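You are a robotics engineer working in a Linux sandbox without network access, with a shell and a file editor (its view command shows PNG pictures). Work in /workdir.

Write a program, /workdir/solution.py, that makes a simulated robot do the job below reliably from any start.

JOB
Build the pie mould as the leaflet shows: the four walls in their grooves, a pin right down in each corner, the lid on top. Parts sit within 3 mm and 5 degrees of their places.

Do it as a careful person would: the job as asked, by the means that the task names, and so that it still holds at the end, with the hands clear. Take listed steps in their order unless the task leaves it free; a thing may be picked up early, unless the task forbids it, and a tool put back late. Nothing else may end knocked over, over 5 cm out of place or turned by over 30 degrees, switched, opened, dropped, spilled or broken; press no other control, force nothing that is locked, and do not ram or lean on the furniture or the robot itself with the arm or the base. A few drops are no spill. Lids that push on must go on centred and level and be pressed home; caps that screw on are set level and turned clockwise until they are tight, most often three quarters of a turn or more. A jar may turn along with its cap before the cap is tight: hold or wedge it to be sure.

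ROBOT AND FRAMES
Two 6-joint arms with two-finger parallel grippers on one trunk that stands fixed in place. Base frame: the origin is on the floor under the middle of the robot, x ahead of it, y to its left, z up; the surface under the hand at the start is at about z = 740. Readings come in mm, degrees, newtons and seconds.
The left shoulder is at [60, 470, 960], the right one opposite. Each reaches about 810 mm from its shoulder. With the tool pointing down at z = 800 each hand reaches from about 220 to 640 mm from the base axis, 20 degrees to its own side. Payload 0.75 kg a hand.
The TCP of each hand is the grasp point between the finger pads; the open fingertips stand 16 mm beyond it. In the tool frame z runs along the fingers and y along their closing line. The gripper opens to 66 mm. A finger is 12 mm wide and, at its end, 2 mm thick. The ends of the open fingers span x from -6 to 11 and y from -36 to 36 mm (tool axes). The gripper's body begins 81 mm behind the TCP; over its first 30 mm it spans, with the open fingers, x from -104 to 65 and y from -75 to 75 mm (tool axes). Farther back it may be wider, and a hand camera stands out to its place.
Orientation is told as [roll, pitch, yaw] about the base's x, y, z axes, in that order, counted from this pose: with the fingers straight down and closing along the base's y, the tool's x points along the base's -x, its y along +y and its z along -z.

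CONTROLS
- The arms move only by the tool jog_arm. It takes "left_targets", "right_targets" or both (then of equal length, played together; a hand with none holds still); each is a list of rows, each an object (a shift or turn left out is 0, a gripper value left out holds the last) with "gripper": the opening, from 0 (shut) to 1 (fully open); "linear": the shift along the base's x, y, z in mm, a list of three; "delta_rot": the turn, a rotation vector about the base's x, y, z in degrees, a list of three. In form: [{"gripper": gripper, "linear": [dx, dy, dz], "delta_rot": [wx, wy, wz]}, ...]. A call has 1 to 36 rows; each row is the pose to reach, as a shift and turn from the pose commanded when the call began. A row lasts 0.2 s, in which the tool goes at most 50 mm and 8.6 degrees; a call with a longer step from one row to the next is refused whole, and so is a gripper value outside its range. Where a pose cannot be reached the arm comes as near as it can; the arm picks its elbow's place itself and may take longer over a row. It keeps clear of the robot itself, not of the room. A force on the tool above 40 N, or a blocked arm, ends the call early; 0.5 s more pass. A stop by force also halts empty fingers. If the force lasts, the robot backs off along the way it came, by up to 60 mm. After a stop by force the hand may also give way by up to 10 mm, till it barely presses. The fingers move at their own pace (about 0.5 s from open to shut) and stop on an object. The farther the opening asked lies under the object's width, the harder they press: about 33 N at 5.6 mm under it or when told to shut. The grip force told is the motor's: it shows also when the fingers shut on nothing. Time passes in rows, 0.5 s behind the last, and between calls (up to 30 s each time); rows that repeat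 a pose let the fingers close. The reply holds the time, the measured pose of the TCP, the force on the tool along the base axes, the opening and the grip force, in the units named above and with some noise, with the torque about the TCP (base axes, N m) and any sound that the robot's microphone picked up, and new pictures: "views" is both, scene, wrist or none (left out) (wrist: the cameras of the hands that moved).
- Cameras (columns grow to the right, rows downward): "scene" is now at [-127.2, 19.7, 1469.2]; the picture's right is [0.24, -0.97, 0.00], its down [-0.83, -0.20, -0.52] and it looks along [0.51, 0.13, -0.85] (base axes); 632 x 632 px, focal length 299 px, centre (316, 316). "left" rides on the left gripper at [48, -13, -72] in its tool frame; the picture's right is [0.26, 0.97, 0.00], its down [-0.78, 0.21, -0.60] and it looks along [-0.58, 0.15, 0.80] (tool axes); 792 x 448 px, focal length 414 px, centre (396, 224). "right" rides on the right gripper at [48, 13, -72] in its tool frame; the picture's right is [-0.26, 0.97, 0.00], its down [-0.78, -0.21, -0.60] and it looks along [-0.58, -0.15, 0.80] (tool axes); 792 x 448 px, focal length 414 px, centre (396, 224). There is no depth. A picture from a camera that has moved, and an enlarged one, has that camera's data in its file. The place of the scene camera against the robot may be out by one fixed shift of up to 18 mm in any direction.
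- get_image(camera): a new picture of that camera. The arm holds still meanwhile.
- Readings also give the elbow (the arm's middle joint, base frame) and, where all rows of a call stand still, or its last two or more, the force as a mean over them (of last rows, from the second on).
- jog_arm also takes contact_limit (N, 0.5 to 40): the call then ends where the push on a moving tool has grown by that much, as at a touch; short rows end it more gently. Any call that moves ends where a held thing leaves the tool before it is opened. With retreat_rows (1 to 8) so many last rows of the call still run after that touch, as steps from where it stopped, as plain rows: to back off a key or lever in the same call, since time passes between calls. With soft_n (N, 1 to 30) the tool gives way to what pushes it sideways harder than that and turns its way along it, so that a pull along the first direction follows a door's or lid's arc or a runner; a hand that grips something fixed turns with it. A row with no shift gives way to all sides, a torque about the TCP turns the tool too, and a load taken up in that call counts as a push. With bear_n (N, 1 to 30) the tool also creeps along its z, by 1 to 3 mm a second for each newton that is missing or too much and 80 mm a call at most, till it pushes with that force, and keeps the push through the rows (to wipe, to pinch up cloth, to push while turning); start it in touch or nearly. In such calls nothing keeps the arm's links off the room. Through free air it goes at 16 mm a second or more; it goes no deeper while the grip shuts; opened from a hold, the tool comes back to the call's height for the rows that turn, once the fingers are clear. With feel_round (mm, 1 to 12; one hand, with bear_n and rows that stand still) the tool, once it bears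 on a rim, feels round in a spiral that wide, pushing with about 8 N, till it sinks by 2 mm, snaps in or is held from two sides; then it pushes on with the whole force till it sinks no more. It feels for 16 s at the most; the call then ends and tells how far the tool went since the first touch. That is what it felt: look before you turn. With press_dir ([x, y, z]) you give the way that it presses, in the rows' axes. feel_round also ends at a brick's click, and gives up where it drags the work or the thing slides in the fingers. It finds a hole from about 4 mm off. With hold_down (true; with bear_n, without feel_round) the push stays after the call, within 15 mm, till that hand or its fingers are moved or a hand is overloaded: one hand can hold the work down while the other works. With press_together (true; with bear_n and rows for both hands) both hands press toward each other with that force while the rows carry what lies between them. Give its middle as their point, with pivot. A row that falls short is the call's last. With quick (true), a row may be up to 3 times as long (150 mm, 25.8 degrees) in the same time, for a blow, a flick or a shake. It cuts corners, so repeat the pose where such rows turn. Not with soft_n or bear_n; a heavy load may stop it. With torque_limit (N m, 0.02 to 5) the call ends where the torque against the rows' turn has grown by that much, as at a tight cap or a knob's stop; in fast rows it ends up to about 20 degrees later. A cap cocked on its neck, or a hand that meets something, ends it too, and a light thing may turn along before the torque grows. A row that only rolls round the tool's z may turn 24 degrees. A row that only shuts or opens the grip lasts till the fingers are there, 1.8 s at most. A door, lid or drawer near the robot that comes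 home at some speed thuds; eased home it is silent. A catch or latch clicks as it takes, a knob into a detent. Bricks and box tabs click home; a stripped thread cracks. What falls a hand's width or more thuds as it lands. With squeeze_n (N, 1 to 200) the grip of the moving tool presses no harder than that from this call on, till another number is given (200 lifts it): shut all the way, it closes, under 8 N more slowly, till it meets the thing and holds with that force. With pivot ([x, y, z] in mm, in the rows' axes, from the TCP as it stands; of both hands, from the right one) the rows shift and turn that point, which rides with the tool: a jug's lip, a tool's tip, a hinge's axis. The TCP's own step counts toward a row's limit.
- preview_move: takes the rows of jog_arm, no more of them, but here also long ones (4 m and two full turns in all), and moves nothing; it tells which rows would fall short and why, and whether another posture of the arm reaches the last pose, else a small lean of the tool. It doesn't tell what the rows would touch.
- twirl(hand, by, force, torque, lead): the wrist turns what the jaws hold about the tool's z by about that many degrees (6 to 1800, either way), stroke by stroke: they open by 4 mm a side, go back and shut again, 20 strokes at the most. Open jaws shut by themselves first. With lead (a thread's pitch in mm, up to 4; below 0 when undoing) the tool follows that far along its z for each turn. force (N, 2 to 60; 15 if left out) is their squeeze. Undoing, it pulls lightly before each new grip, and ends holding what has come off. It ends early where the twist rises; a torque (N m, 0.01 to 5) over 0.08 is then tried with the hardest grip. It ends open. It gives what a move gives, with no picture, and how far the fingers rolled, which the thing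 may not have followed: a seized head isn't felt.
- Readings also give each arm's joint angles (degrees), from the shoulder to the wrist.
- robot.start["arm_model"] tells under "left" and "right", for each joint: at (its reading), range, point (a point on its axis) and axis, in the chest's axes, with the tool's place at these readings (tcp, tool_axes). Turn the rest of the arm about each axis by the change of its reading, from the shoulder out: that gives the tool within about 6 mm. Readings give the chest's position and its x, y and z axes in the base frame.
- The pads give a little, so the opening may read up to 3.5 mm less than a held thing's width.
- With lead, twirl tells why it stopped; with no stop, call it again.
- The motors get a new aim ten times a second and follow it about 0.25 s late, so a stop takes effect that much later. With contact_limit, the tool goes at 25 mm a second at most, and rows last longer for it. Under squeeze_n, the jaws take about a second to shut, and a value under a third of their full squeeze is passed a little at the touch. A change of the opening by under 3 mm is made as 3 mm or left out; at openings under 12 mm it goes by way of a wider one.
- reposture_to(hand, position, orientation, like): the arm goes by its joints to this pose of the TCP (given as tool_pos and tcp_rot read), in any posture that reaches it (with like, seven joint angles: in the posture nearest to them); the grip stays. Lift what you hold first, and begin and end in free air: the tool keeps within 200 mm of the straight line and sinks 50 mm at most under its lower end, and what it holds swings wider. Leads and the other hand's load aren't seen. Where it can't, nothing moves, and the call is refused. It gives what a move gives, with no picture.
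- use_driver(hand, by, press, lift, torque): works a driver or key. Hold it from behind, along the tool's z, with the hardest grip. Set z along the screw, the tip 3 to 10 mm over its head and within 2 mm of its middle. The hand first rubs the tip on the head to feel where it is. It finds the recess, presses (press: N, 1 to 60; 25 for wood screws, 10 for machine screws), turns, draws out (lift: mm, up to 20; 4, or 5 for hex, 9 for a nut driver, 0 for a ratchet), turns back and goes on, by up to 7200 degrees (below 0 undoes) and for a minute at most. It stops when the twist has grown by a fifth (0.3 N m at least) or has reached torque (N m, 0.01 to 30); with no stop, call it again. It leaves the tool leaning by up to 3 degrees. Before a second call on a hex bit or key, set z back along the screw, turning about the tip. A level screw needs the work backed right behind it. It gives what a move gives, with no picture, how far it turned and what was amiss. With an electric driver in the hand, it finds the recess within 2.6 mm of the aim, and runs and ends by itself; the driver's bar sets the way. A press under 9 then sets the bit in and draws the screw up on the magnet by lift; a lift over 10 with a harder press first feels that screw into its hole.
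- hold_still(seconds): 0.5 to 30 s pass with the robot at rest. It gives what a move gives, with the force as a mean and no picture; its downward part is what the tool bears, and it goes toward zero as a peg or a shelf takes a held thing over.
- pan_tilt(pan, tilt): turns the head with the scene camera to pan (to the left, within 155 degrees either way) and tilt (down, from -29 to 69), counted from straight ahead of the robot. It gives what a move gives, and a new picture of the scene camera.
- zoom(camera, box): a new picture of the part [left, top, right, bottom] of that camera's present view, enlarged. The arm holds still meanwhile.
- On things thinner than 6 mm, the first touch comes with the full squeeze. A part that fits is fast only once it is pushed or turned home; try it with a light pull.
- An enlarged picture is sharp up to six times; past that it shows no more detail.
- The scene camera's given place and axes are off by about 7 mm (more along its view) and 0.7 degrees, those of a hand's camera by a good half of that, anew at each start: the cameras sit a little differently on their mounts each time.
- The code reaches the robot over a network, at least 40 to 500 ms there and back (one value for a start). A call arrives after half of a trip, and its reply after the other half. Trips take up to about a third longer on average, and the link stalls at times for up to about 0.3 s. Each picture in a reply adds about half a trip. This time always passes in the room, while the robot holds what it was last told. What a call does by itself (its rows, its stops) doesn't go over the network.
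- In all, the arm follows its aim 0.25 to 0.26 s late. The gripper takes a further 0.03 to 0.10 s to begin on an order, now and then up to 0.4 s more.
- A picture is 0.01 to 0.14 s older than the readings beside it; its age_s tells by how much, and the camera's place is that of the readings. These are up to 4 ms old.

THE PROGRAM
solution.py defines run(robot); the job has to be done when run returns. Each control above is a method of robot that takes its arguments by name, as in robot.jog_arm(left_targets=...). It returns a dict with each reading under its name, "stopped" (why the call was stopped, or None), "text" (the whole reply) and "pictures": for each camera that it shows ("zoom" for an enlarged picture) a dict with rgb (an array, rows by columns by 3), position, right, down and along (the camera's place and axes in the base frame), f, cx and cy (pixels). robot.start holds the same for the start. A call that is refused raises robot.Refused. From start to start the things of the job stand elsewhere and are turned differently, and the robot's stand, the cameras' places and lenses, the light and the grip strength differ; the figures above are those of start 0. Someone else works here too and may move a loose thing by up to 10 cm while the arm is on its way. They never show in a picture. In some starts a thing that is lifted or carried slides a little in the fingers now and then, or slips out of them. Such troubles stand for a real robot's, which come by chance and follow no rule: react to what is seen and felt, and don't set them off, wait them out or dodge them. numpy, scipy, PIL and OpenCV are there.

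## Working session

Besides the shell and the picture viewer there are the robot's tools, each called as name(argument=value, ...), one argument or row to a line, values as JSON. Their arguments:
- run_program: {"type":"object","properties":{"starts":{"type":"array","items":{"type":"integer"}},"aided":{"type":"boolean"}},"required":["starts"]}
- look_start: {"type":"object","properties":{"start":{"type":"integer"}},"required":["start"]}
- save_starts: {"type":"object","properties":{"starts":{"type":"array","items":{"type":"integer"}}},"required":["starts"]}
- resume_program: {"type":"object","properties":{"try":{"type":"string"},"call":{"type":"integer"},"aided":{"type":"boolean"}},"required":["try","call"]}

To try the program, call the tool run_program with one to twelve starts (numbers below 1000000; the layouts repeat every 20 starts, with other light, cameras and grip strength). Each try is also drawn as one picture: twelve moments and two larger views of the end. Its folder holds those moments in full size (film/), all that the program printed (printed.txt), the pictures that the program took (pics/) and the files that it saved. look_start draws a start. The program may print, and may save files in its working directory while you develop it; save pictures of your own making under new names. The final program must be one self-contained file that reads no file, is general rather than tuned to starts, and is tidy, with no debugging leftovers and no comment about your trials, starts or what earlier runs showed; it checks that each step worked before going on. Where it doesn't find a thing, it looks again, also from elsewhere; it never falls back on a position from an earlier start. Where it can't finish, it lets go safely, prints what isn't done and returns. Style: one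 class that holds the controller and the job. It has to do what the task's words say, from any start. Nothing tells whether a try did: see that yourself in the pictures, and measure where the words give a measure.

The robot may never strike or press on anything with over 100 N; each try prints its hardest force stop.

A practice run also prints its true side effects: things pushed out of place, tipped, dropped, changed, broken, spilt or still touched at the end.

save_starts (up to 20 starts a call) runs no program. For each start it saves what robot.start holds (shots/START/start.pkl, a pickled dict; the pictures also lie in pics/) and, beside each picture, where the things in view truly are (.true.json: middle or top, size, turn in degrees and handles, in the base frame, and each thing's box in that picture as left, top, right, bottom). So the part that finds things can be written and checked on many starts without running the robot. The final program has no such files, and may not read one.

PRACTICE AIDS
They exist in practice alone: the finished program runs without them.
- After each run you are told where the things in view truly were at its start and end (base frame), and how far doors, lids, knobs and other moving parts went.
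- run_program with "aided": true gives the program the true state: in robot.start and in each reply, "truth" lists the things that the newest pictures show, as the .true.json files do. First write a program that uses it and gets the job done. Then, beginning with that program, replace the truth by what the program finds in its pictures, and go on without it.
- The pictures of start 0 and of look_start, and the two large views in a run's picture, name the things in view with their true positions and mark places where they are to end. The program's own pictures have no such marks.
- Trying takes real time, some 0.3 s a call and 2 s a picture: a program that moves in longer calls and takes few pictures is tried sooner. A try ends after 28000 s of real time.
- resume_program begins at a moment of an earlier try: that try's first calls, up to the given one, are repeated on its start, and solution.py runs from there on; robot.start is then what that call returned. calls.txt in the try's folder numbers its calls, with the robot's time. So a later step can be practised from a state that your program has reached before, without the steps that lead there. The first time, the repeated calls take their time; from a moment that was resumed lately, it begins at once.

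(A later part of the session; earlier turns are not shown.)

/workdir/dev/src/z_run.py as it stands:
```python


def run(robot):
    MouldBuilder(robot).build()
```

```bash
cd /workdir; cat > dev/tr.sh <<'EOF'
#!/bin/bash
# tr.sh run from_call to_call [all]
f=$(ls -d /workdir/runs/$1 | head -1)/trace.txt
awk -v a=$2 -v b=$3 '{n=substr($1,2)+0; if(n>=a&&n<=b) print}' $f | { if [ -z "$4" ]; then grep -v "kit [0-9]* OK\| grip \|locate \|watch "; else cat; fi; } | sed -e 's/others //' -e "s/'//g" -e 's/scene/s/g; s/right\([0-9]\)/r\1/g; s/left\([0-9]\)/l\1/g' -e 's/  */ /g' -e 's/\[ /[/g' -e 's/ dq .*//' -e 's/ [0-9.]*s at / at /'
EOF
chmod +x dev/tr.sh; grep -n "insert" runs/012_start1/trace.txt | head -5; dev/tr.sh 012_start1 85 125
```

```text
66:[37 116s] insert far long wall
117:[68 180s] insert near long wall
170:[101 246s] insert left short wall
242:[143 331s] insert right short wall
295:[178 412s] insert far left pin
[85 216s] gap 14.3
[86 219s] drive left rows 9 (True,) at [-40.5 3.1 98.1] miss [0.1 0.7 -0.3]
[89 219s] fit#49 [s87, r88, l89] near long wall 1 OK q 1.50 n 786 m 703 chi 4 [696, 688] at [-41.8 0.1 3.7] turn [-2.8 0. -180. ] sd [0.1 0.1 0.1]
[89 219s] fetch left short wall
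[89 219s] plan left short wall
[89 219s] gap 66.1
[89 219s] pick left left short wall
[90 224s] gap 65.8
[91 229s] drive left rows 20 () at [-42.9 297.4 105.8] miss [1.8 1.9 0.1]
[94 229s] fit#53 [s92, r93, l94] left short wall 1 OK q 1.60 n 533 m 534 chi 1 [533, 532] at [-45.1 295.4 0.2] turn [-0.2 0.5 -89.8] sd [0.1 0.1 0.1]
[95 233s] gap 22.7
[96 235s] drive left rows 7 (True,) at [-46.1 295.7 84.7] miss [-1.4 0.5 -1.4]
[97 238s] drive left rows 8 (True,) at [-43.1 294.6 62.1] miss [1.5 -0.6 1. ]
[98 240s] drive left rows 2 (True,) at [-42.3 294. 62.1] miss [2.2 -1.2 0.9]
[99 241s] drive left rows 3 (True,) at [-46. 295.2 61.1] miss [-1.3 0. -0.1]
[100 243s] gap 2.0
[101 246s] drive left rows 8 (False,) at [-43.2 294.4 91.9] miss [1.4 -0.8 0.6]
[101 246s] insert left short wall
[102 249s] drive right rows 7 () at [-34.9 -214. 224.4] miss [1.1 -0.8 -0.8]
[102 249s] gap 66.1
[104 259s] drive left rows 43 () at [-0.7 109.7 94.7] miss [-0.8 1.7 -0.5]
[107 259s] fit#57 [s105, r106, l107] left short wall 1 OK q 1.48 n 525 m 461 chi 1 [459, 458] at [-0.8 109.5 34.3] turn [0. -0.6 179.9] sd [0.1 0.1 0.1]
[108 264s] drive left rows 6 (True,) at [0.3 100. 86.8] miss [-0.5 -0.2 1.9]
[109 266s] drive left rows 5 (True,) at [0.3 90. 84.3] miss [-0.4 -0.2 1.4]
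[112 266s] fit#61 [s110, r111, l112] left short wall 1 OK q 1.46 n 500 m 432 chi 0 [431, 430] at [-1. 89.7 23.3] turn [0.4 -0.1 180. ] sd [0.1 0.1 0.1]
[113 272s] drive left rows 9 (False,) at [1.8 90.1 67.2] miss [0.8 -0.1 -1.7]
[114 273s] drive left rows 3 (False,) at [1.8 89.5 65. ] miss [0.9 -0.6 2.1]
[116 276s] gap 14.0
[117 279s] drive left rows 9 (True,) at [2.4 89.3 100.1] miss [0.1 -0. -0. ]
[120 279s] fit#65 [s118, r119, l120] left short wall 1 OK q 1.44 n 558 m 466 chi 6 [462, 456] at [0.8 90.3 4.1] turn [-0.2 -7.9 -179.8] sd [0.1 0.1 0.1]
[120 279s] fetch right short wall
[120 279s] plan right short wall
[120 279s] gap 66.1
[120 279s] pick left right short wall
[121 286s] gap 66.1
[122 293s] drive left rows 30 () at [-44.5 189.3 108. ] miss [0.6 2.8 -2.2]
[125 293s] fit#69 [s123, r124, l125] right short wall 1 OK q 1.56 n 597 m 567 chi 5 [566, 565] at [-45.2 173.2 0.2] turn [-0.2 0.5 -90. ] sd [0.1 0.1 0.1]
```

```bash
cd /workdir; for s in 0 1 3 6 8 10 11 12 16 17; do echo "start $s"; grep -A5 "^\[[0-9]* [0-9]*s\] locate.*wall" runs/012_start$s/trace.txt | grep "wall 1" | sed -e 's/.*\] \([a-z]* [a-z]*\) wall 1/  \1/' -e 's/others.* at / at /' -e 's/ sd.*//' -e 's/  */ /g'; done; dev/tr.sh 012_start2 36 50 all | tail -12;  dev/tr.sh 012_start12 160 170 all; dev/tr.sh 012_start6 280 300
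```

```text
start 0
 far long OK q 1.61 n 614 m 616 chi 1 at [39.7 -0.1 4. ] turn [ 0.9 -0.1 179.9]
 near long OK q 1.53 n 611 m 564 chi 1 at [-40.5 0.4 4. ] turn [ -0.4 0.3 -179.9]
 left short OK q 1.52 n 452 m 413 chi 1 at [ 1.1 90.6 4.1] turn [ 0. -0.8 179.9]
 right short OK q 1.49 n 474 m 419 chi 3 at [ -0.1 -90.4 3.7] turn [ -0.2 -0.8 -179.9]
start 1
 far long OK q 1.57 n 781 m 754 chi 1 at [39.6 0.6 3.8] turn [0.1 0.5 0.1]
 near long OK q 1.50 n 786 m 703 chi 4 at [-41.8 0.1 3.7] turn [ -2.8 0. -180. ]
 left short OK q 1.44 n 558 m 466 chi 6 at [ 0.8 90.3 4.1] turn [ -0.2 -7.9 -179.8]
 right short OK q 1.43 n 387 m 314 chi 9 at [ 0.5 -89.4 4.2] turn [ 0.3 -8.7 179.8]
start 3
 far long OK q 1.62 n 547 m 559 chi 1 at [39.7 0. 3.9] turn [ -0.6 0.2 -179.9]
 near long OK q 1.50 n 621 m 554 chi 5 at [-39.7 -0.3 4.1] turn [0.1 0.3 0. ]
 left short OK q 1.49 n 519 m 459 chi 4 at [ 0.6 90.1 4.2] turn [ 0.2 6.9 179.8]
 right short OK q 1.47 n 412 m 356 chi 2 at [ -0.7 -89.3 3.6] turn [ 0.2 0.2 -0.1]
start 6
 far long OK q 1.57 n 526 m 510 chi 1 at [39.7 0.3 3.9] turn [ -0.6 0.1 -179.9]
 near long OK q 1.62 n 602 m 616 chi 1 at [-39.6 0.1 4.2] turn [ 0.1 -0.1 0.1]
 left short OK q 1.51 n 462 m 422 chi 0 at [-0.6 90.6 4.1] turn [0.6 0.2 0.1]
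 right short OK q 1.52 n 403 m 369 chi 0 at [ 0.9 -90. 3.7] turn [-0. 0. 0.2]
start 8
 far long OK q 1.57 n 646 m 624 chi 2 at [39.8 -0.9 3.8] turn [-0.1 0.5 -0.1]
 near long OK q 1.63 n 664 m 679 chi 3 at [-39.8 -0.2 4. ] turn [ 0.1 -0.2 0.2]
 left short OK q 1.45 n 532 m 452 chi 1 at [ 1. 90.6 4.1] turn [ -0.3 -1.1 180. ]
 right short OK q 1.38 n 453 m 352 chi 2 at [ 0.1 -90.3 3.5] turn [0.6 0.2 0.1]
start 10
 far long OK q 1.49 n 707 m 629 chi 1 at [39.8 -0. 3.7] turn [-0.1 0.6 -0. ]
 near long OK q 1.45 n 751 m 639 chi 3 at [-40.7 -0.7 3.8] turn [ 0. 0.9 -0. ]
 left short OK q 1.31 n 371 m 257 chi 10 at [-0.9 89.8 3.8] turn [-5.6 1.3 0.2]
 right short OK q 1.44 n 383 m 320 chi 1 at [ 0.4 -89.6 4.8] turn [ -0.1 0.5 179.7]
start 11
 far long OK q 1.49 n 730 m 650 chi 3 at [39.9 -0.4 3.2] turn [-0.1 0.7 0.1]
 near long OK q 1.54 n 682 m 639 chi 2 at [-40.6 0.7 3.8] turn [ 1.2 0.1 179.9]
 left short OK q 1.39 n 488 m 381 chi 6 at [ 1.1 92.6 3.9] turn [-3.2 -0.1 0.1]
 right short OK q 1.47 n 361 m 313 chi 2 at [ 0.5 -90.1 4. ] turn [ 0.5 0.9 179.8]
start 12
 far long OK q 1.50 n 564 m 505 chi 0 at [40.3 -0.4 4.1] turn [ 0. -0. 0.]
 near long OK q 1.59 n 555 m 541 chi 11 at [-39.6 -0.6 3.9] turn [-0.1 0.2 -0. ]
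 left short OK q 1.34 n 320 m 237 chi 1 at [-0.1 89.9 4.1] turn [-0.3 0.1 0.2]
 right short OK q 1.38 n 392 m 305 chi 1 at [ 0.2 -90.1 4.5] turn [ 0.4 1.5 179.8]
start 16
 far long OK q 1.45 n 695 m 591 chi 2 at [39.5 0.6 3.3] turn [ 0. 0.7 -0.1]
 near long OK q 1.53 n 781 m 729 chi 1 at [-40.3 0. 3.8] turn [ 0.8 0. 180. ]
 left short OK q 1.36 n 520 m 396 chi 1 at [-0.9 89.7 3.7] turn [-0.2 0.6 -0.2]
 right short OK q 1.36 n 448 m 334 chi 8 at [ 0.1 -89.7 4.4] turn [ -0.2 8.2 -179.6]
start 17
 far long OK q 1.61 n 677 m 684 chi 1 at [40.3 -0.6 4.2] turn [ 0.1 -0. 0.1]
 near long OK q 1.48 n 632 m 553 chi 2 at [-40.6 0.6 3.9] turn [ -1. 0.2 -180. ]
 left short OK q 1.44 n 404 m 338 chi 0 at [ 0.9 89.6 3.9] turn [-0.3 0.2 0.1]
 right short OK q 1.58 n 337 m 327 chi 5 at [ 0.7 -90. 4.5] turn [ 4.7 0. -0.1]
[36 123s] drive left rows 8 (False,) at [-105.1 287.6 88.4] miss [-0.7 0.8 -1.6]
[36 123s] insert far long wall
[36 123s] watch right far long wall
[36 123s] grip right 66.0
[36 123s] gap 66.0
[37 130s] drive left rows 23 () at [38.8 52.9 95.8] miss [-1.2 0.8 2.6]
[37 130s] locate far long wall
[38 130s] fit#22 [s38] kit 9 OK q 1.67 n 1494 m 1602 chi 1 [] 0.1s 
[39 130s] fit#23 [r39] kit 9 OK q 1.72 n 1545 m 1720 chi 4 [] 0.1s 
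[40 130s] locate raised error("OpenCV(4.12.0) /io/opencv/modules/imgproc/src/imgwarp.cpp:1713: error: (-215:Assertion failed) dst.cols < SHRT_MAX && dst.rows < SHRT_MAX && src.cols < SHRT_MAX && src.rows < SHRT_MAX in function remap\n")
[40 130s] insert raised error("OpenCV(4.12.0) /io/opencv/modules/imgproc/src/imgwarp.cpp:1713: error: (-215:Assertion failed) dst.cols < SHRT_MAX && dst.rows < SHRT_MAX && src.cols < SHRT_MAX && src.rows < SHRT_MAX in function remap\n")
[160 434s] fit#87 [l160] kit 9 OK q 1.61 n 1270 m 1282 chi 5 [] 0.1s 
[160 434s] fit#88 [s158, r159, l160] right short wall 1 OK q 1.38 n 392 m 305 chi 1 [302, 300] at [0.2 -90.1 4.5] turn [0.4 1.5 179.8] sd [0.1 0.2 0.1]
[160 434s] fetch far left pin
[160 434s] plan far left pin
[160 434s] watch right far left pin
[161 446s] drive right rows 25 () at [-44. -266.7 271.4] miss [0.3 0.2 1.7]
[161 446s] grip right 66.0
[162 448s] gap 65.4
[162 448s] pick left far left pin
[162 448s] grip left 66.0
[162 448s] gap 65.7
[163 453s] drive left rows 17 () at [-167.1 -170.5 120.4] miss [0. -0.6 1.3]
[163 453s] locate far left pin
[164 453s] fit#89 [s164] kit 9 OK q 1.62 n 854 m 869 chi 4 [] 0.1s 
[164 453s] fit#90 [s164] far left pin 1 BAD q 0.78 n 9 m 1 chi 0 [] at [-165.3 -170.2 0. ] turn [-0.9 -0.1] sd [1.2 1.2 0.5]
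[164 453s] locate raised RuntimeError(the far left pin is not where it was)
[164 453s] pick raised RuntimeError(the far left pin is not where it was)
[164 453s] fetch raised RuntimeError(the far left pin is not where it was)
[280 658s] gap 23.8
[281 662s] drive right rows 9 (True,) at [-39.1 -93.1 116.3] miss [0.1 -2.3 -4.6]
[284 662s] fit#154 [s282, r283, l284] near right pin 1 OK q 1.72 n 109 m 122 chi 1 [121, 120] at [-39.7 -91. 11.4] turn [0.4 0.6] sd [0.4 0.4 0.2]
[284 662s] fetch lid
[284 662s] plan lid
[285 668s] drive right rows 11 () at [-44.4 -267.9 270.3] miss [0.6 -0.9 0.7]
[286 670s] gap 66.1
[286 670s] pick left lid
[286 670s] gap 66.1
[288 682s] drive left rows 49 () at [-70.1 -236.2 81.3] miss [0.1 -0.7 2.1]
[290 682s] fit#157 [s289, l290] lid 1 OK q 1.75 n 514 m 587 chi 6 [586, 585] at [-70. -235.4 -0.3] turn [-0. 0.1 0. ] sd [0.1 0.1 0.2]
[291 685s] gap 47.0
[292 688s] drive left rows 7 (True,) at [-71.1 -235.7 57.5] miss [-1.1 -0.3 -0.2]
[293 691s] drive left rows 8 (True,) at [-69.8 -235.8 33.7] miss [0.1 -0.4 1. ]
[294 692s] gap 26.8
[296 696s] pick raised RuntimeError(the left arm was stopped: stopped in row 7 (left hand): the held thing left the tool; the commanded pose is now the measured one)
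[296 696s] fetch raised RuntimeError(the left arm was stopped: stopped in row 7 (left hand): the held thing left the tool; the commanded pose is now the measured one)
```

```bash
cd /workdir; ls; wc -l dev/src/*; cat dev/mk.py; cat dev/src/a_geo.py
```

```text
dev
pics
runs
shots
solution.py
start0
  414 dev/src/a_geo.py
  343 dev/src/b_est.py
  172 dev/src/c_move.py
  257 dev/src/d_job.py
  159 dev/src/y_dbg.py
    4 dev/src/z_run.py
 1349 total
"""mk.py final | mk.py [key=value ...]  -> writes /workdir/solution.py"""
import sys,pickle,zlib,base64,glob
S='/workdir/dev/src/'
core=''.join(open(S+f).read() for f in ('a_geo.py','b_est.py','c_move.py','d_job.py'))
if sys.argv[1:]==['final']:
    open('/workdir/solution.py','w').write(core+open(S+'z_run.py').read()); sys.exit()
o=dict(a.split('=',1) for a in sys.argv[1:])
res=''; first=0
if 'resume' in o:
    run,n=o['resume'].split(':'); L=pickle.load(open(glob.glob(f'/workdir/runs/{run}*/log.pkl')[0],'rb')); first=int(n)
    name,args,state=L['snaps'][first]; print('resuming at',name,args)
    res=base64.b85encode(zlib.compress(pickle.dumps((state,L['lenses'])))).decode()
head=f'''

OVERLAYS={o.get('ov','1')}
VERBOSE={o.get('v','1')}
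FIRST_CALL={first}
SCRIPT={o.get('script','b.build()').replace(';;',chr(10))!r}
SNAP=('fetch','insert','pick','place','check','calibrate')
TRACE=('find_kit','calibrate','plan','watch','pick','insert','fetch','grip','locate','place','check','search','let_go','set_down','lower')
RESUME={res!r}
'''
open('/workdir/solution.py','w').write(core+head+open(S+'y_dbg.py').read())
"""Builds the pie mould: long walls, short walls, a pin in each corner, the lid.

Places are reckoned in the kit's frame (mm, degrees; origin on the board under the middle of
the mould's base, z up, y along the long grooves). One Kalman filter holds where the robot
stands, the errors of its joints and cameras, and the pose of every part; it is fed by fitting
the edges of simple models to the pictures. Grasps and routes are planned against the same
models, and every move is made in joint space with the joints' sag and friction allowed for.
"""
import functools
import itertools
from types import SimpleNamespace as Record

import cv2
import numpy as np
from scipy.spatial import ConvexHull
from scipy.spatial.transform import Rotation

inv = np.linalg.inv
norm = np.linalg.norm
RAD = np.pi / 180


# ---------------------------------------------------------------- rigid poses

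def pose(shift=(0, 0, 0), turn=(0, 0, 0)):
    """4 x 4 pose from a shift and a rotation vector."""
    T = np.eye(4)
    T[:3, :3] = cv2.Rodrigues(np.array(turn, float) * RAD)[0]
    T[:3, 3] = shift
    return T


def spin(axis, angle):
    return pose(turn=np.eye(3)[axis] * angle)


def turn_of(T):
    return Rotation.from_matrix(T[:3, :3]).as_rotvec(degrees=True)


def carry(T, points):
    return np.asarray(points) @ T[:3, :3].T + T[:3, 3]


def blend(A, B, share):
    """The pose that share of the straight way from A to B."""
    step = inv(A) @ B
    return A @ pose(step[:3, 3] * share, turn_of(step) * share)


def twists(points, axes):
    """Motion (shift at the origin, turn) for one degree about each of these lines."""
    return np.r_[np.cross(points, axes).T, np.transpose(axes)] * RAD


# ---------------------------------------------------------------- the arms

HANDS = {'left': -1, 'right': 1}
OTHER = {'left': 'right', 'right': 'left'}
UPPER_ARM, FOREARM, WRIST_TO_TCP = np.array([59.55, 0, 300]), 300.0, 199.7
LOWEST = np.array([-168, -100, 19, -168, 7, -168])
HIGHEST = np.array([168, 69, 170, 168, 121, 168])
FRICTION = np.array([0.35, 0.7, 0.37, 0.28, 0.12, 0.28])  # half the dead band, degrees
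SOFTNESS = np.array([0, 0.14, 0.14, 0, 0, 0])              # sag, degrees per N m
OPEN = 66.0
TOOL_DOWN = spin(1, 180)
PAD = np.array([4.0, 0, 10])                               # middle of the grip, tool frame
MOUNTS = {'left': pose((48.3, -12.75, -71.2), (-31.177, -23.949, 72.444)),
          'right': pose((48.24, 12.79, -71.6), (-25.679, -33.342, 100.795))}


def links(hand, q):
    """Frames at the six joints and at the TCP, relative to the shoulder."""
    side = HANDS[hand]
    waist = spin(2, side * q[0])
    shoulder = waist @ spin(1, q[1])
    elbow = shoulder @ pose(UPPER_ARM, (0, q[2], 0))
    roll = elbow @ pose((0, 0, FOREARM), (0, 0, side * q[3]))
    pitch = roll @ spin(1, q[4])
    twist = pitch @ spin(2, side * q[5])
    return np.array([waist, shoulder, elbow, roll, pitch, twist,
                     twist @ pose((0, 0, WRIST_TO_TCP))])


def joint_lines(hand, frames):
    """A point on each joint's axis, and that axis."""
    signs = np.array([HANDS[hand], 1, 1, HANDS[hand], 1, HANDS[hand]])
    return frames[:6, :3, 3], frames[range(6), :3, [2, 1, 1, 2, 1, 2]] * signs[:, None]


def joints_for(hand, T, bend=1):
    """Joint angles for a TCP pose relative to the shoulder; a straight arm if it is too far."""
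    side = HANDS[hand]
    wrist = T[:3, 3] - T[:3, 2] * WRIST_TO_TCP
    upper, crank = norm(UPPER_ARM), np.arctan2(UPPER_ARM[0], UPPER_ARM[2])
    span = np.clip(norm(wrist), 20, upper + FOREARM - 1e-6)
    heading = np.arctan2(wrist[1], wrist[0]) / RAD
    shoulder = (np.arctan2(norm(wrist[:2]), wrist[2]) - crank
                - np.arccos((upper ** 2 + span ** 2 - FOREARM ** 2) / (2 * upper * span))) / RAD
    elbow = (np.arccos((span ** 2 - upper ** 2 - FOREARM ** 2) / (2 * upper * FOREARM))
             + crank) / RAD
    M = (spin(2, heading) @ spin(1, shoulder + elbow)).T[:3, :3] @ T[:3, :3]
    return np.array([side * heading, shoulder, elbow,
                     side * np.arctan2(bend * M[1, 2], bend * M[0, 2]) / RAD,
                     bend * np.arccos(np.clip(M[2, 2], -1, 1)) / RAD,
                     side * np.arctan2(bend * M[2, 1], -bend * M[2, 0]) / RAD])


def sag(hand, q):
    """How far the joints hang from their command under the arm's own weight."""
    frames = links(hand, q)
    points, axes = joint_lines(hand, frames)
    weights = [(points[2] / 2, 8, 1), ((points[2] + points[3]) / 2, 7, 2),
               (points[3] + 90 * frames[6, :3, 2], 9, 5)]
    torque = sum((np.cross(at - points, (0, 0, -newtons)) * axes).sum(1) * (np.arange(6) <= last)
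                 for at, newtons, last in weights)
    return SOFTNESS * torque / 1000


def strain(q):
    """Cost of a posture: grows near the joints' stops, a straight elbow or a straight wrist."""
    if (q < LOWEST).any() or (q > HIGHEST).any():
        return np.inf
    room = np.minimum(q - LOWEST, HIGHEST - q) / (20, 5, 25, 30, 25, 15)
    return float((np.maximum(1 - room, 0) ** 2) @ (2, 3, 6, 2, 4, 1))


def tool_axes(heading, tilt, roll):
    """A tool that points down, tilted up toward the heading, and rolled about itself."""
    return spin(2, heading) @ spin(1, -tilt) @ TOOL_DOWN @ spin(2, roll)


# ---------------------------------------------------------------- models of things

def loop(outline):
    return np.stack([outline, np.roll(outline, -1, 0)], 1)


def circle(y, z, radius, count=20):
    angle = np.arange(count) * 2 * np.pi / count
    return np.c_[radius * np.cos(angle), y + radius * np.sin(angle), np.full(count, z)]


def loft(near, far):
    """A convex piece between two outlines."""
    near, far = np.array(near, float), np.array(far, float)
    return Record(corners=np.r_[near, far], tubes=[],
                  edges=np.r_[loop(near), loop(far), np.stack([near, far], 1)])


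def prism(outline, sweep):
    return loft(outline, np.add(outline, sweep))


def rectangle(xs, ys, z):
    return [(xs[0], ys[0], z), (xs[1], ys[0], z), (xs[1], ys[1], z), (xs[0], ys[1], z)]


def box(xs, ys, zs):
    return loft(rectangle(xs, ys, zs[0]), rectangle(xs, ys, zs[1]))


def tube(y, radius, zs, rings):
    """An upright cylinder; rings are the (height, radius) of its visible circles."""
    return Record(corners=np.r_[circle(y, zs[0], radius, 12), circle(y, zs[1], radius, 12)],
                  tubes=[(y, radius, zs)],
                  edges=np.reshape([loop(circle(y, z, r * 1.008)) for z, r in rings], (-1, 2, 3)))


def model(pieces, grow=-0.15, probes=True):
    """Edges for the cameras, and bounding planes and probe points for clearances."""
    planes = [np.unique(ConvexHull(p.corners).equations.round(6), axis=0) for p in pieces]
    most = max(map(len, planes))
    planes = np.array([np.resize(p, (most, 4)) for p in planes]) - (0, 0, 0, grow)
    corners = np.concatenate([p.corners for p in pieces])
    lines = np.concatenate([np.stack(np.split(p.corners, 2), 1)[::3] if p.tubes else p.edges
                            for p in pieces])
    points = [np.linspace(a, b, 2 + int(norm(b - a) / max(8, 3 * grow))) for a, b in lines]
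    centre = (corners.min(0) + corners.max(0)) / 2
    return Record(edges=np.concatenate([p.edges for p in pieces]), planes=planes, grow=grow,
                  tubes=[t for p in pieces for t in p.tubes], corners=corners, centre=centre,
                  points=np.unique(np.concatenate(points).round(1), axis=0) if probes else None,
                  radius=norm(corners - centre, axis=1).max() + grow)


RACKS = [(-105, 235), (-165, 235), (-45, 295), (-45, 173)]


def kit_model():
    """The board with the mould's base, its grooves, the wall racks and the pin block."""
    plate = box((-53.2, 53.2), (-103.35, 103.35), (0, 2.9))
    plate.edges = plate.edges[4:8]
    pieces = [plate, box((-200.7, 138), (-344.8, 344.8), (-9.2, 0)),
              box((-177.3, -153.1), (-325.8, -150.1), (0, 30.3))]
    rail = [(1.8, 4), (5.8, 4), (5.8, 14), (3.8, 14), (1.8, 11)]
    for a, b in itertools.product((-1, 1), repeat=2):
        pieces += [prism([(40 * a + b * u, -76, z) for u, z in rail], (0, 152, 0)),
                   prism([(-27, 90 * a + b * u, z) for u, z in rail], (54, 0, 0)),
                   prism([(40 * a - 5, b * (94.3 + u), z) for u, z in rail], (10, 0, 0))]
    for (x, y), b in itertools.product(RACKS, (-1, 1)):
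        pieces.append(box((x + 3.9 * b, x + 10 * b), (y - 25, y + 25), (0, 14)))
    return model(pieces, probes=False)


def wall_pieces(half, knuckle_zs, chamfer):
    end = half - 6.2
    outline = [(-end, 0), (end, 0), (end, 72 - chamfer), (end - chamfer, 72),
               (chamfer - end, 72), (-end, 72 - chamfer)]
    rings = [(knuckle_zs[0], 5.5), (knuckle_zs[1], 5.5), (knuckle_zs[1], 4.1)]
    return [prism([(-1.55, y, z) for y, z in outline], (3.1, 0, 0)),
            tube(-half, 5.5, knuckle_zs, rings), tube(half, 5.5, knuckle_zs, rings)]


def lid_pieces():
    def octagon(x, y, cut, z):
        half = [(x, y - cut), (x - cut, y), (cut - x, y), (-x, y - cut)]
        return [(s * a, s * b, z) for s in (1, -1) for a, b in half]

    plug = prism(octagon(36, 86, 9, 0), (0, 0, 8))
    plug.edges = plug.edges[:0]
    return [prism(octagon(42.7, 92.8, 18.7, 8), (0, 0, 9)), plug,
            tube(0, 7.6, (17, 28.3), [(17, 7.6)]),
            tube(0, 13.7, (28.3, 40.5), [(28.3, 13.7), (40.5, 13.7)])]


def pin_pieces():
    return [tube(0, 2, (4, 65), []), tube(0, 0.6, (0, 2), [(0.5, 0.5)]),
            tube(0, 6.4, (65, 80), [(65, 6.4), (80, 6.4)])]


PIECES = {'long': wall_pieces(90, (0, 36), 2), 'short': wall_pieces(40, (36.5, 72), 0.01),
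          'pin': pin_pieces(), 'lid': lid_pieces()}
MODELS = {kind: model(pieces) for kind, pieces in PIECES.items()}
KIT = kit_model()
LID_MARGIN = model([box((-53, 53), (-103, 103), (2, 40))])
ROOM = model([box((-1200, 1200), (-1200, 1200), (-200, -12)),          # the table
              box((240, 1200), (-1200, 1200), (-12, 600))],            # the leaflet and beyond
             probes=False)
COLUMN = model([tube(0, 85, (-220, 45), [])], probes=False)
UPPER = model([box((-30, 30), (-35, 35), (0, 320)), box((0, 85), (-35, 35), (275, 325))], 5)
FORE = model([box((-25, 25), (-30, 30), (0, 325))], 5)


@functools.lru_cache(None)
def palm_model(hand):
    """The gripper's body: rail, motor, wrist, bracket and camera."""
    y = MOUNTS[hand][1, 3]
    return model([box((-30, 25), (-75, 75), (-111, -81)), box((-32, 32), (-35, 35), (-200, -111)),
                  box((-104, -30), (-23, 23), (-140, -84)),
                  box((34, 65), (y - 16, y + 16), (-105, -62))], 4)


@functools.lru_cache(None)
def finger_model(gap):
    pieces = []
    for side in (-1, 1):
        tip, waist, root = [rectangle(xs, side * (gap / 2 + np.array(ys)), z) for xs, ys, z in (
            ((-1.1, 8.9), (0.2, 2), 16), ((-15.1, 17), (4, 19), -24), ((-28, 33), (4, 28), -50))]
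        pieces += [loft(tip, waist), loft(waist, root), prism(root, (0, 0, -31))]
    return model(pieces, 0.5)


def fingertip_outline():
    """The edges that the open fingers show to their own camera."""
    edges = []
    for side in (-1, 1):
        x_near, x_far, y = 8.92, -1.06, OPEN / 2 + 0.23
        edges += [np.array(line) * (1, side, 1) for line in (
            [(x_near, y, 16), (x_far, y, 16)], [(x_far, y, 16), (-15, y + 3.76, -24)],
            [(x_near, y + 1.78, 16), (14, y + 12.46, -9)])]
    return Record(edges=np.array(edges), tubes=[])


FINGERTIPS = fingertip_outline()

# name: kind, where the kit keeps it, where it belongs; in the leaflet's order
PARTS = {'far long wall': ('long', pose((*RACKS[0], 0)), pose((40, 0, 4))),
         'near long wall': ('long', pose((*RACKS[1], 0)), pose((-40, 0, 4))),
         'left short wall': ('short', pose((*RACKS[2], 0)), pose((0, 90, 4), (0, 0, 90))),
         'right short wall': ('short', pose((*RACKS[3], 0)), pose((0, -90, 4), (0, 0, 90))),
         'far left pin': ('pin', pose((-165.5, -170, 0)), pose((40, 90, 11))),
         'near left pin': ('pin', pose((-165.5, -215.2, 0)), pose((-40, 90, 11))),
         'far right pin': ('pin', pose((-165.5, -260.3, 0)), pose((40, -90, 11))),
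         'near right pin': ('pin', pose((-165.5, -305.5, 0)), pose((-40, -90, 11))),
         'lid': ('lid', pose((-70, -235, 0)), pose((0, 0, 68)))}


def clearance(a, pose_a, b, pose_b):
    """A lower bound for the distance between two models; below zero where they overlap."""
    M = inv(pose_b) @ pose_a
    coarse = (b.planes @ np.append(carry(M, a.centre), 1)).max(1) - a.radius
    if coarse.min() > 40:
        return coarse.min()
    least = np.inf
    for probe, planes, T in ((a, b.planes[coarse <= 40], M), (b, a.planes, inv(M))):
        if probe.points is not None:
            depth = planes[..., :3] @ carry(T, probe.points).T + planes[..., 3:]
            least = min(least, depth.max(1).min() - probe.grow)
    return least


def hidden(shape, eye, points):
    """Which points the model hides from the eye (all in the model's frame)."""
    rays = points - eye
    share = np.clip(rays @ (shape.centre - eye) / (rays * rays).sum(1), 0, 1)
    near = norm(eye + share[:, None] * rays - shape.centre, axis=1) < shape.radius
    height = shape.planes @ np.append(eye, 1)
    outside = height.max(1) > 0
    if near.any() and outside.any():
        slope = shape.planes[outside, :, :3] @ rays[near].T
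        crossing = -height[outside, :, None] / np.where(slope == 0, 1e-12, slope)
        enter = np.where(slope < 0, crossing, 0).max(1)
        leave = np.where(slope >= 0, crossing, 1).min(1)
        near[near] = (np.maximum(enter, 0) < np.minimum(leave, 1)).any(0)
        return near
    return np.zeros(len(points), bool)


def outline(shape, eye):
    """The model's edges, with the sides of its cylinders as the eye sees them."""
    lines = [shape.edges]
    for y, radius, zs in shape.tubes:
        toward = np.arctan2(eye[1] - y, eye[0])
        aside = np.arccos(min(1, radius / np.hypot(eye[0], eye[1] - y)))
        lines += [[[(radius * np.cos(a), y + radius * np.sin(a), z) for z in zs]]
                  for a in (toward - aside, toward + aside)]
    return np.concatenate(lines)


# ---------------------------------------------------------------- edges in pictures

BINS, BORDER = 12, 128


def make_view(camera, picture):
    tones = cv2.GaussianBlur(2 * np.sqrt(picture['rgb'].astype(np.float32) + 12), (0, 0), 0.8)
    return Record(camera=camera, f=picture['f'], centre=np.array([picture['cx'], picture['cy']]),
                  size=np.array(tones.shape[1::-1]), maps=None,
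                  gx=cv2.Scharr(tones, -1, 1, 0) / 32, gy=cv2.Scharr(tones, -1, 0, 1) / 32)


def pixels(view, points):
    return view.centre + view.f * points[..., :2] / np.maximum(points[..., 2:], 1)


def image_normals(view, points, directions):
    along = pixels(view, points + 0.05 * directions) - pixels(view, points)
    return along[:, ::-1] * (-1, 1) / (norm(along, axis=1)[:, None] + 1e-12)


def spread_along(view, lines, step, margin):
    """Points, step pixels apart, on those stretches of the lines (camera frame) in view."""
    low, high = view.centre + margin, view.size - view.centre + margin
    sides = np.array([(view.f, 0, low[0]), (-view.f, 0, high[0]),
                      (0, view.f, low[1]), (0, -view.f, high[1])])
    a, b = lines[:, 0] @ sides.T, lines[:, 1] @ sides.T
    cut = a / np.where(a == b, 1e-12, a - b)
    first = np.where(a < 0, np.where(b < 0, 2, cut), 0).max(1)
    last = np.where(b < 0, cut, 1).min(1)
    run = lines[:, 1] - lines[:, 0]
    length = norm(pixels(view, lines[:, 0] + last[:, None] * run)
                  - pixels(view, lines[:, 0] + first[:, None] * run), axis=1)
    count = np.where(last > first, length / step + np.arange(len(lines)) * 0.618 % 1, 0).astype(int)
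    line = np.repeat(np.arange(len(lines)), count)
    rank = np.arange(len(line)) - (np.cumsum(count) - count)[line]
    share = first[line] + (rank + 0.5) / count[line] * (last - first)[line]
    return lines[line, 0] + share[:, None] * run[line], run[line] / norm(run[line], axis=1)[:, None]


def edge_peaks(view, spots, normals, reach=12):
    """Offsets and strengths of the like-directed edges along each spot's normal."""
    tangents = normals[:, ::-1] * (1, -1)
    offsets = np.arange(-reach, reach + 1)
    gx = gy = 0
    for aside in (-1.5, 0, 1.5):
        at = ((spots + aside * tangents - 0.5)[:, None]
              + offsets[:, None] * normals[:, None]).astype(np.float32)
        gx = gx + cv2.remap(view.gx, at, None, cv2.INTER_LINEAR) / 3
        gy = gy + cv2.remap(view.gy, at, None, cv2.INTER_LINEAR) / 3
    across, along = [norm(gx * d[:, 0, None, None] + gy * d[:, 1, None, None], axis=2)
                     for d in (normals, tangents)]
    before, here, after = across[:, :-2], across[:, 1:-1], across[:, 2:]
    peak = (here > before) & (here >= after)
    power = np.maximum(here - 2 * along[:, 1:-1], 0) ** 2
    fine = 0.5 * (before - after) / np.minimum(before - 2 * here + after, -1e-6)
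    return offsets[1:-1] + peak * fine, peak * power / (power + 0.25)


def edge_maps(view):
    """Half-size maps, one for each direction, of how much edge there is beyond the clutter."""
    if view.maps is None:
        xx, xy, yy = [(a * b).sum(2) for a, b in
                      ((view.gx, view.gx), (view.gx, view.gy), (view.gy, view.gy))]
        maps = []
        for angle in np.arange(BINS) * np.pi / BINS:
            c, s = float(np.cos(angle)), float(np.sin(angle))
            across = np.abs(c * c * xx + 2 * c * s * xy + s * s * yy)
            power = np.maximum(np.sqrt(across) - 2 * np.sqrt(np.abs(xx + yy - across)), 0) ** 2
            half = cv2.resize(power / (power + 0.5), (view.size // 2).tolist(), interpolation=cv2.INTER_AREA)
            maps.append(cv2.GaussianBlur(half, (0, 0), 0.75)
                        - 0.7 * cv2.GaussianBlur(half, (0, 0), 3.75))
        view.maps = np.pad(maps, ((0, 0), (BORDER, BORDER), (BORDER, BORDER)))
    return view.maps


def best_shift(view, spots, normals, radius):
    """The shift, within the radius, that lays the spots best on edges, and its merit."""
    r = int(radius // 2)
    windows = np.lib.stride_tricks.sliding_window_view(edge_maps(view), (2 * r + 1,) * 2, (1, 2))
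    bins = np.round(np.arctan2(normals[:, 1], normals[:, 0]) * BINS / np.pi).astype(int) % BINS
    cell = np.clip(spots // 2, r - BORDER, view.size // 2 + BORDER - r - 1).astype(int) + BORDER - r
    merit = windows[bins, cell[:, 1], cell[:, 0]].sum(0)
    row, column = np.unravel_index(merit.argmax(), merit.shape)
    return merit.max(), 2.0 * np.array([column - r, row - r])
```

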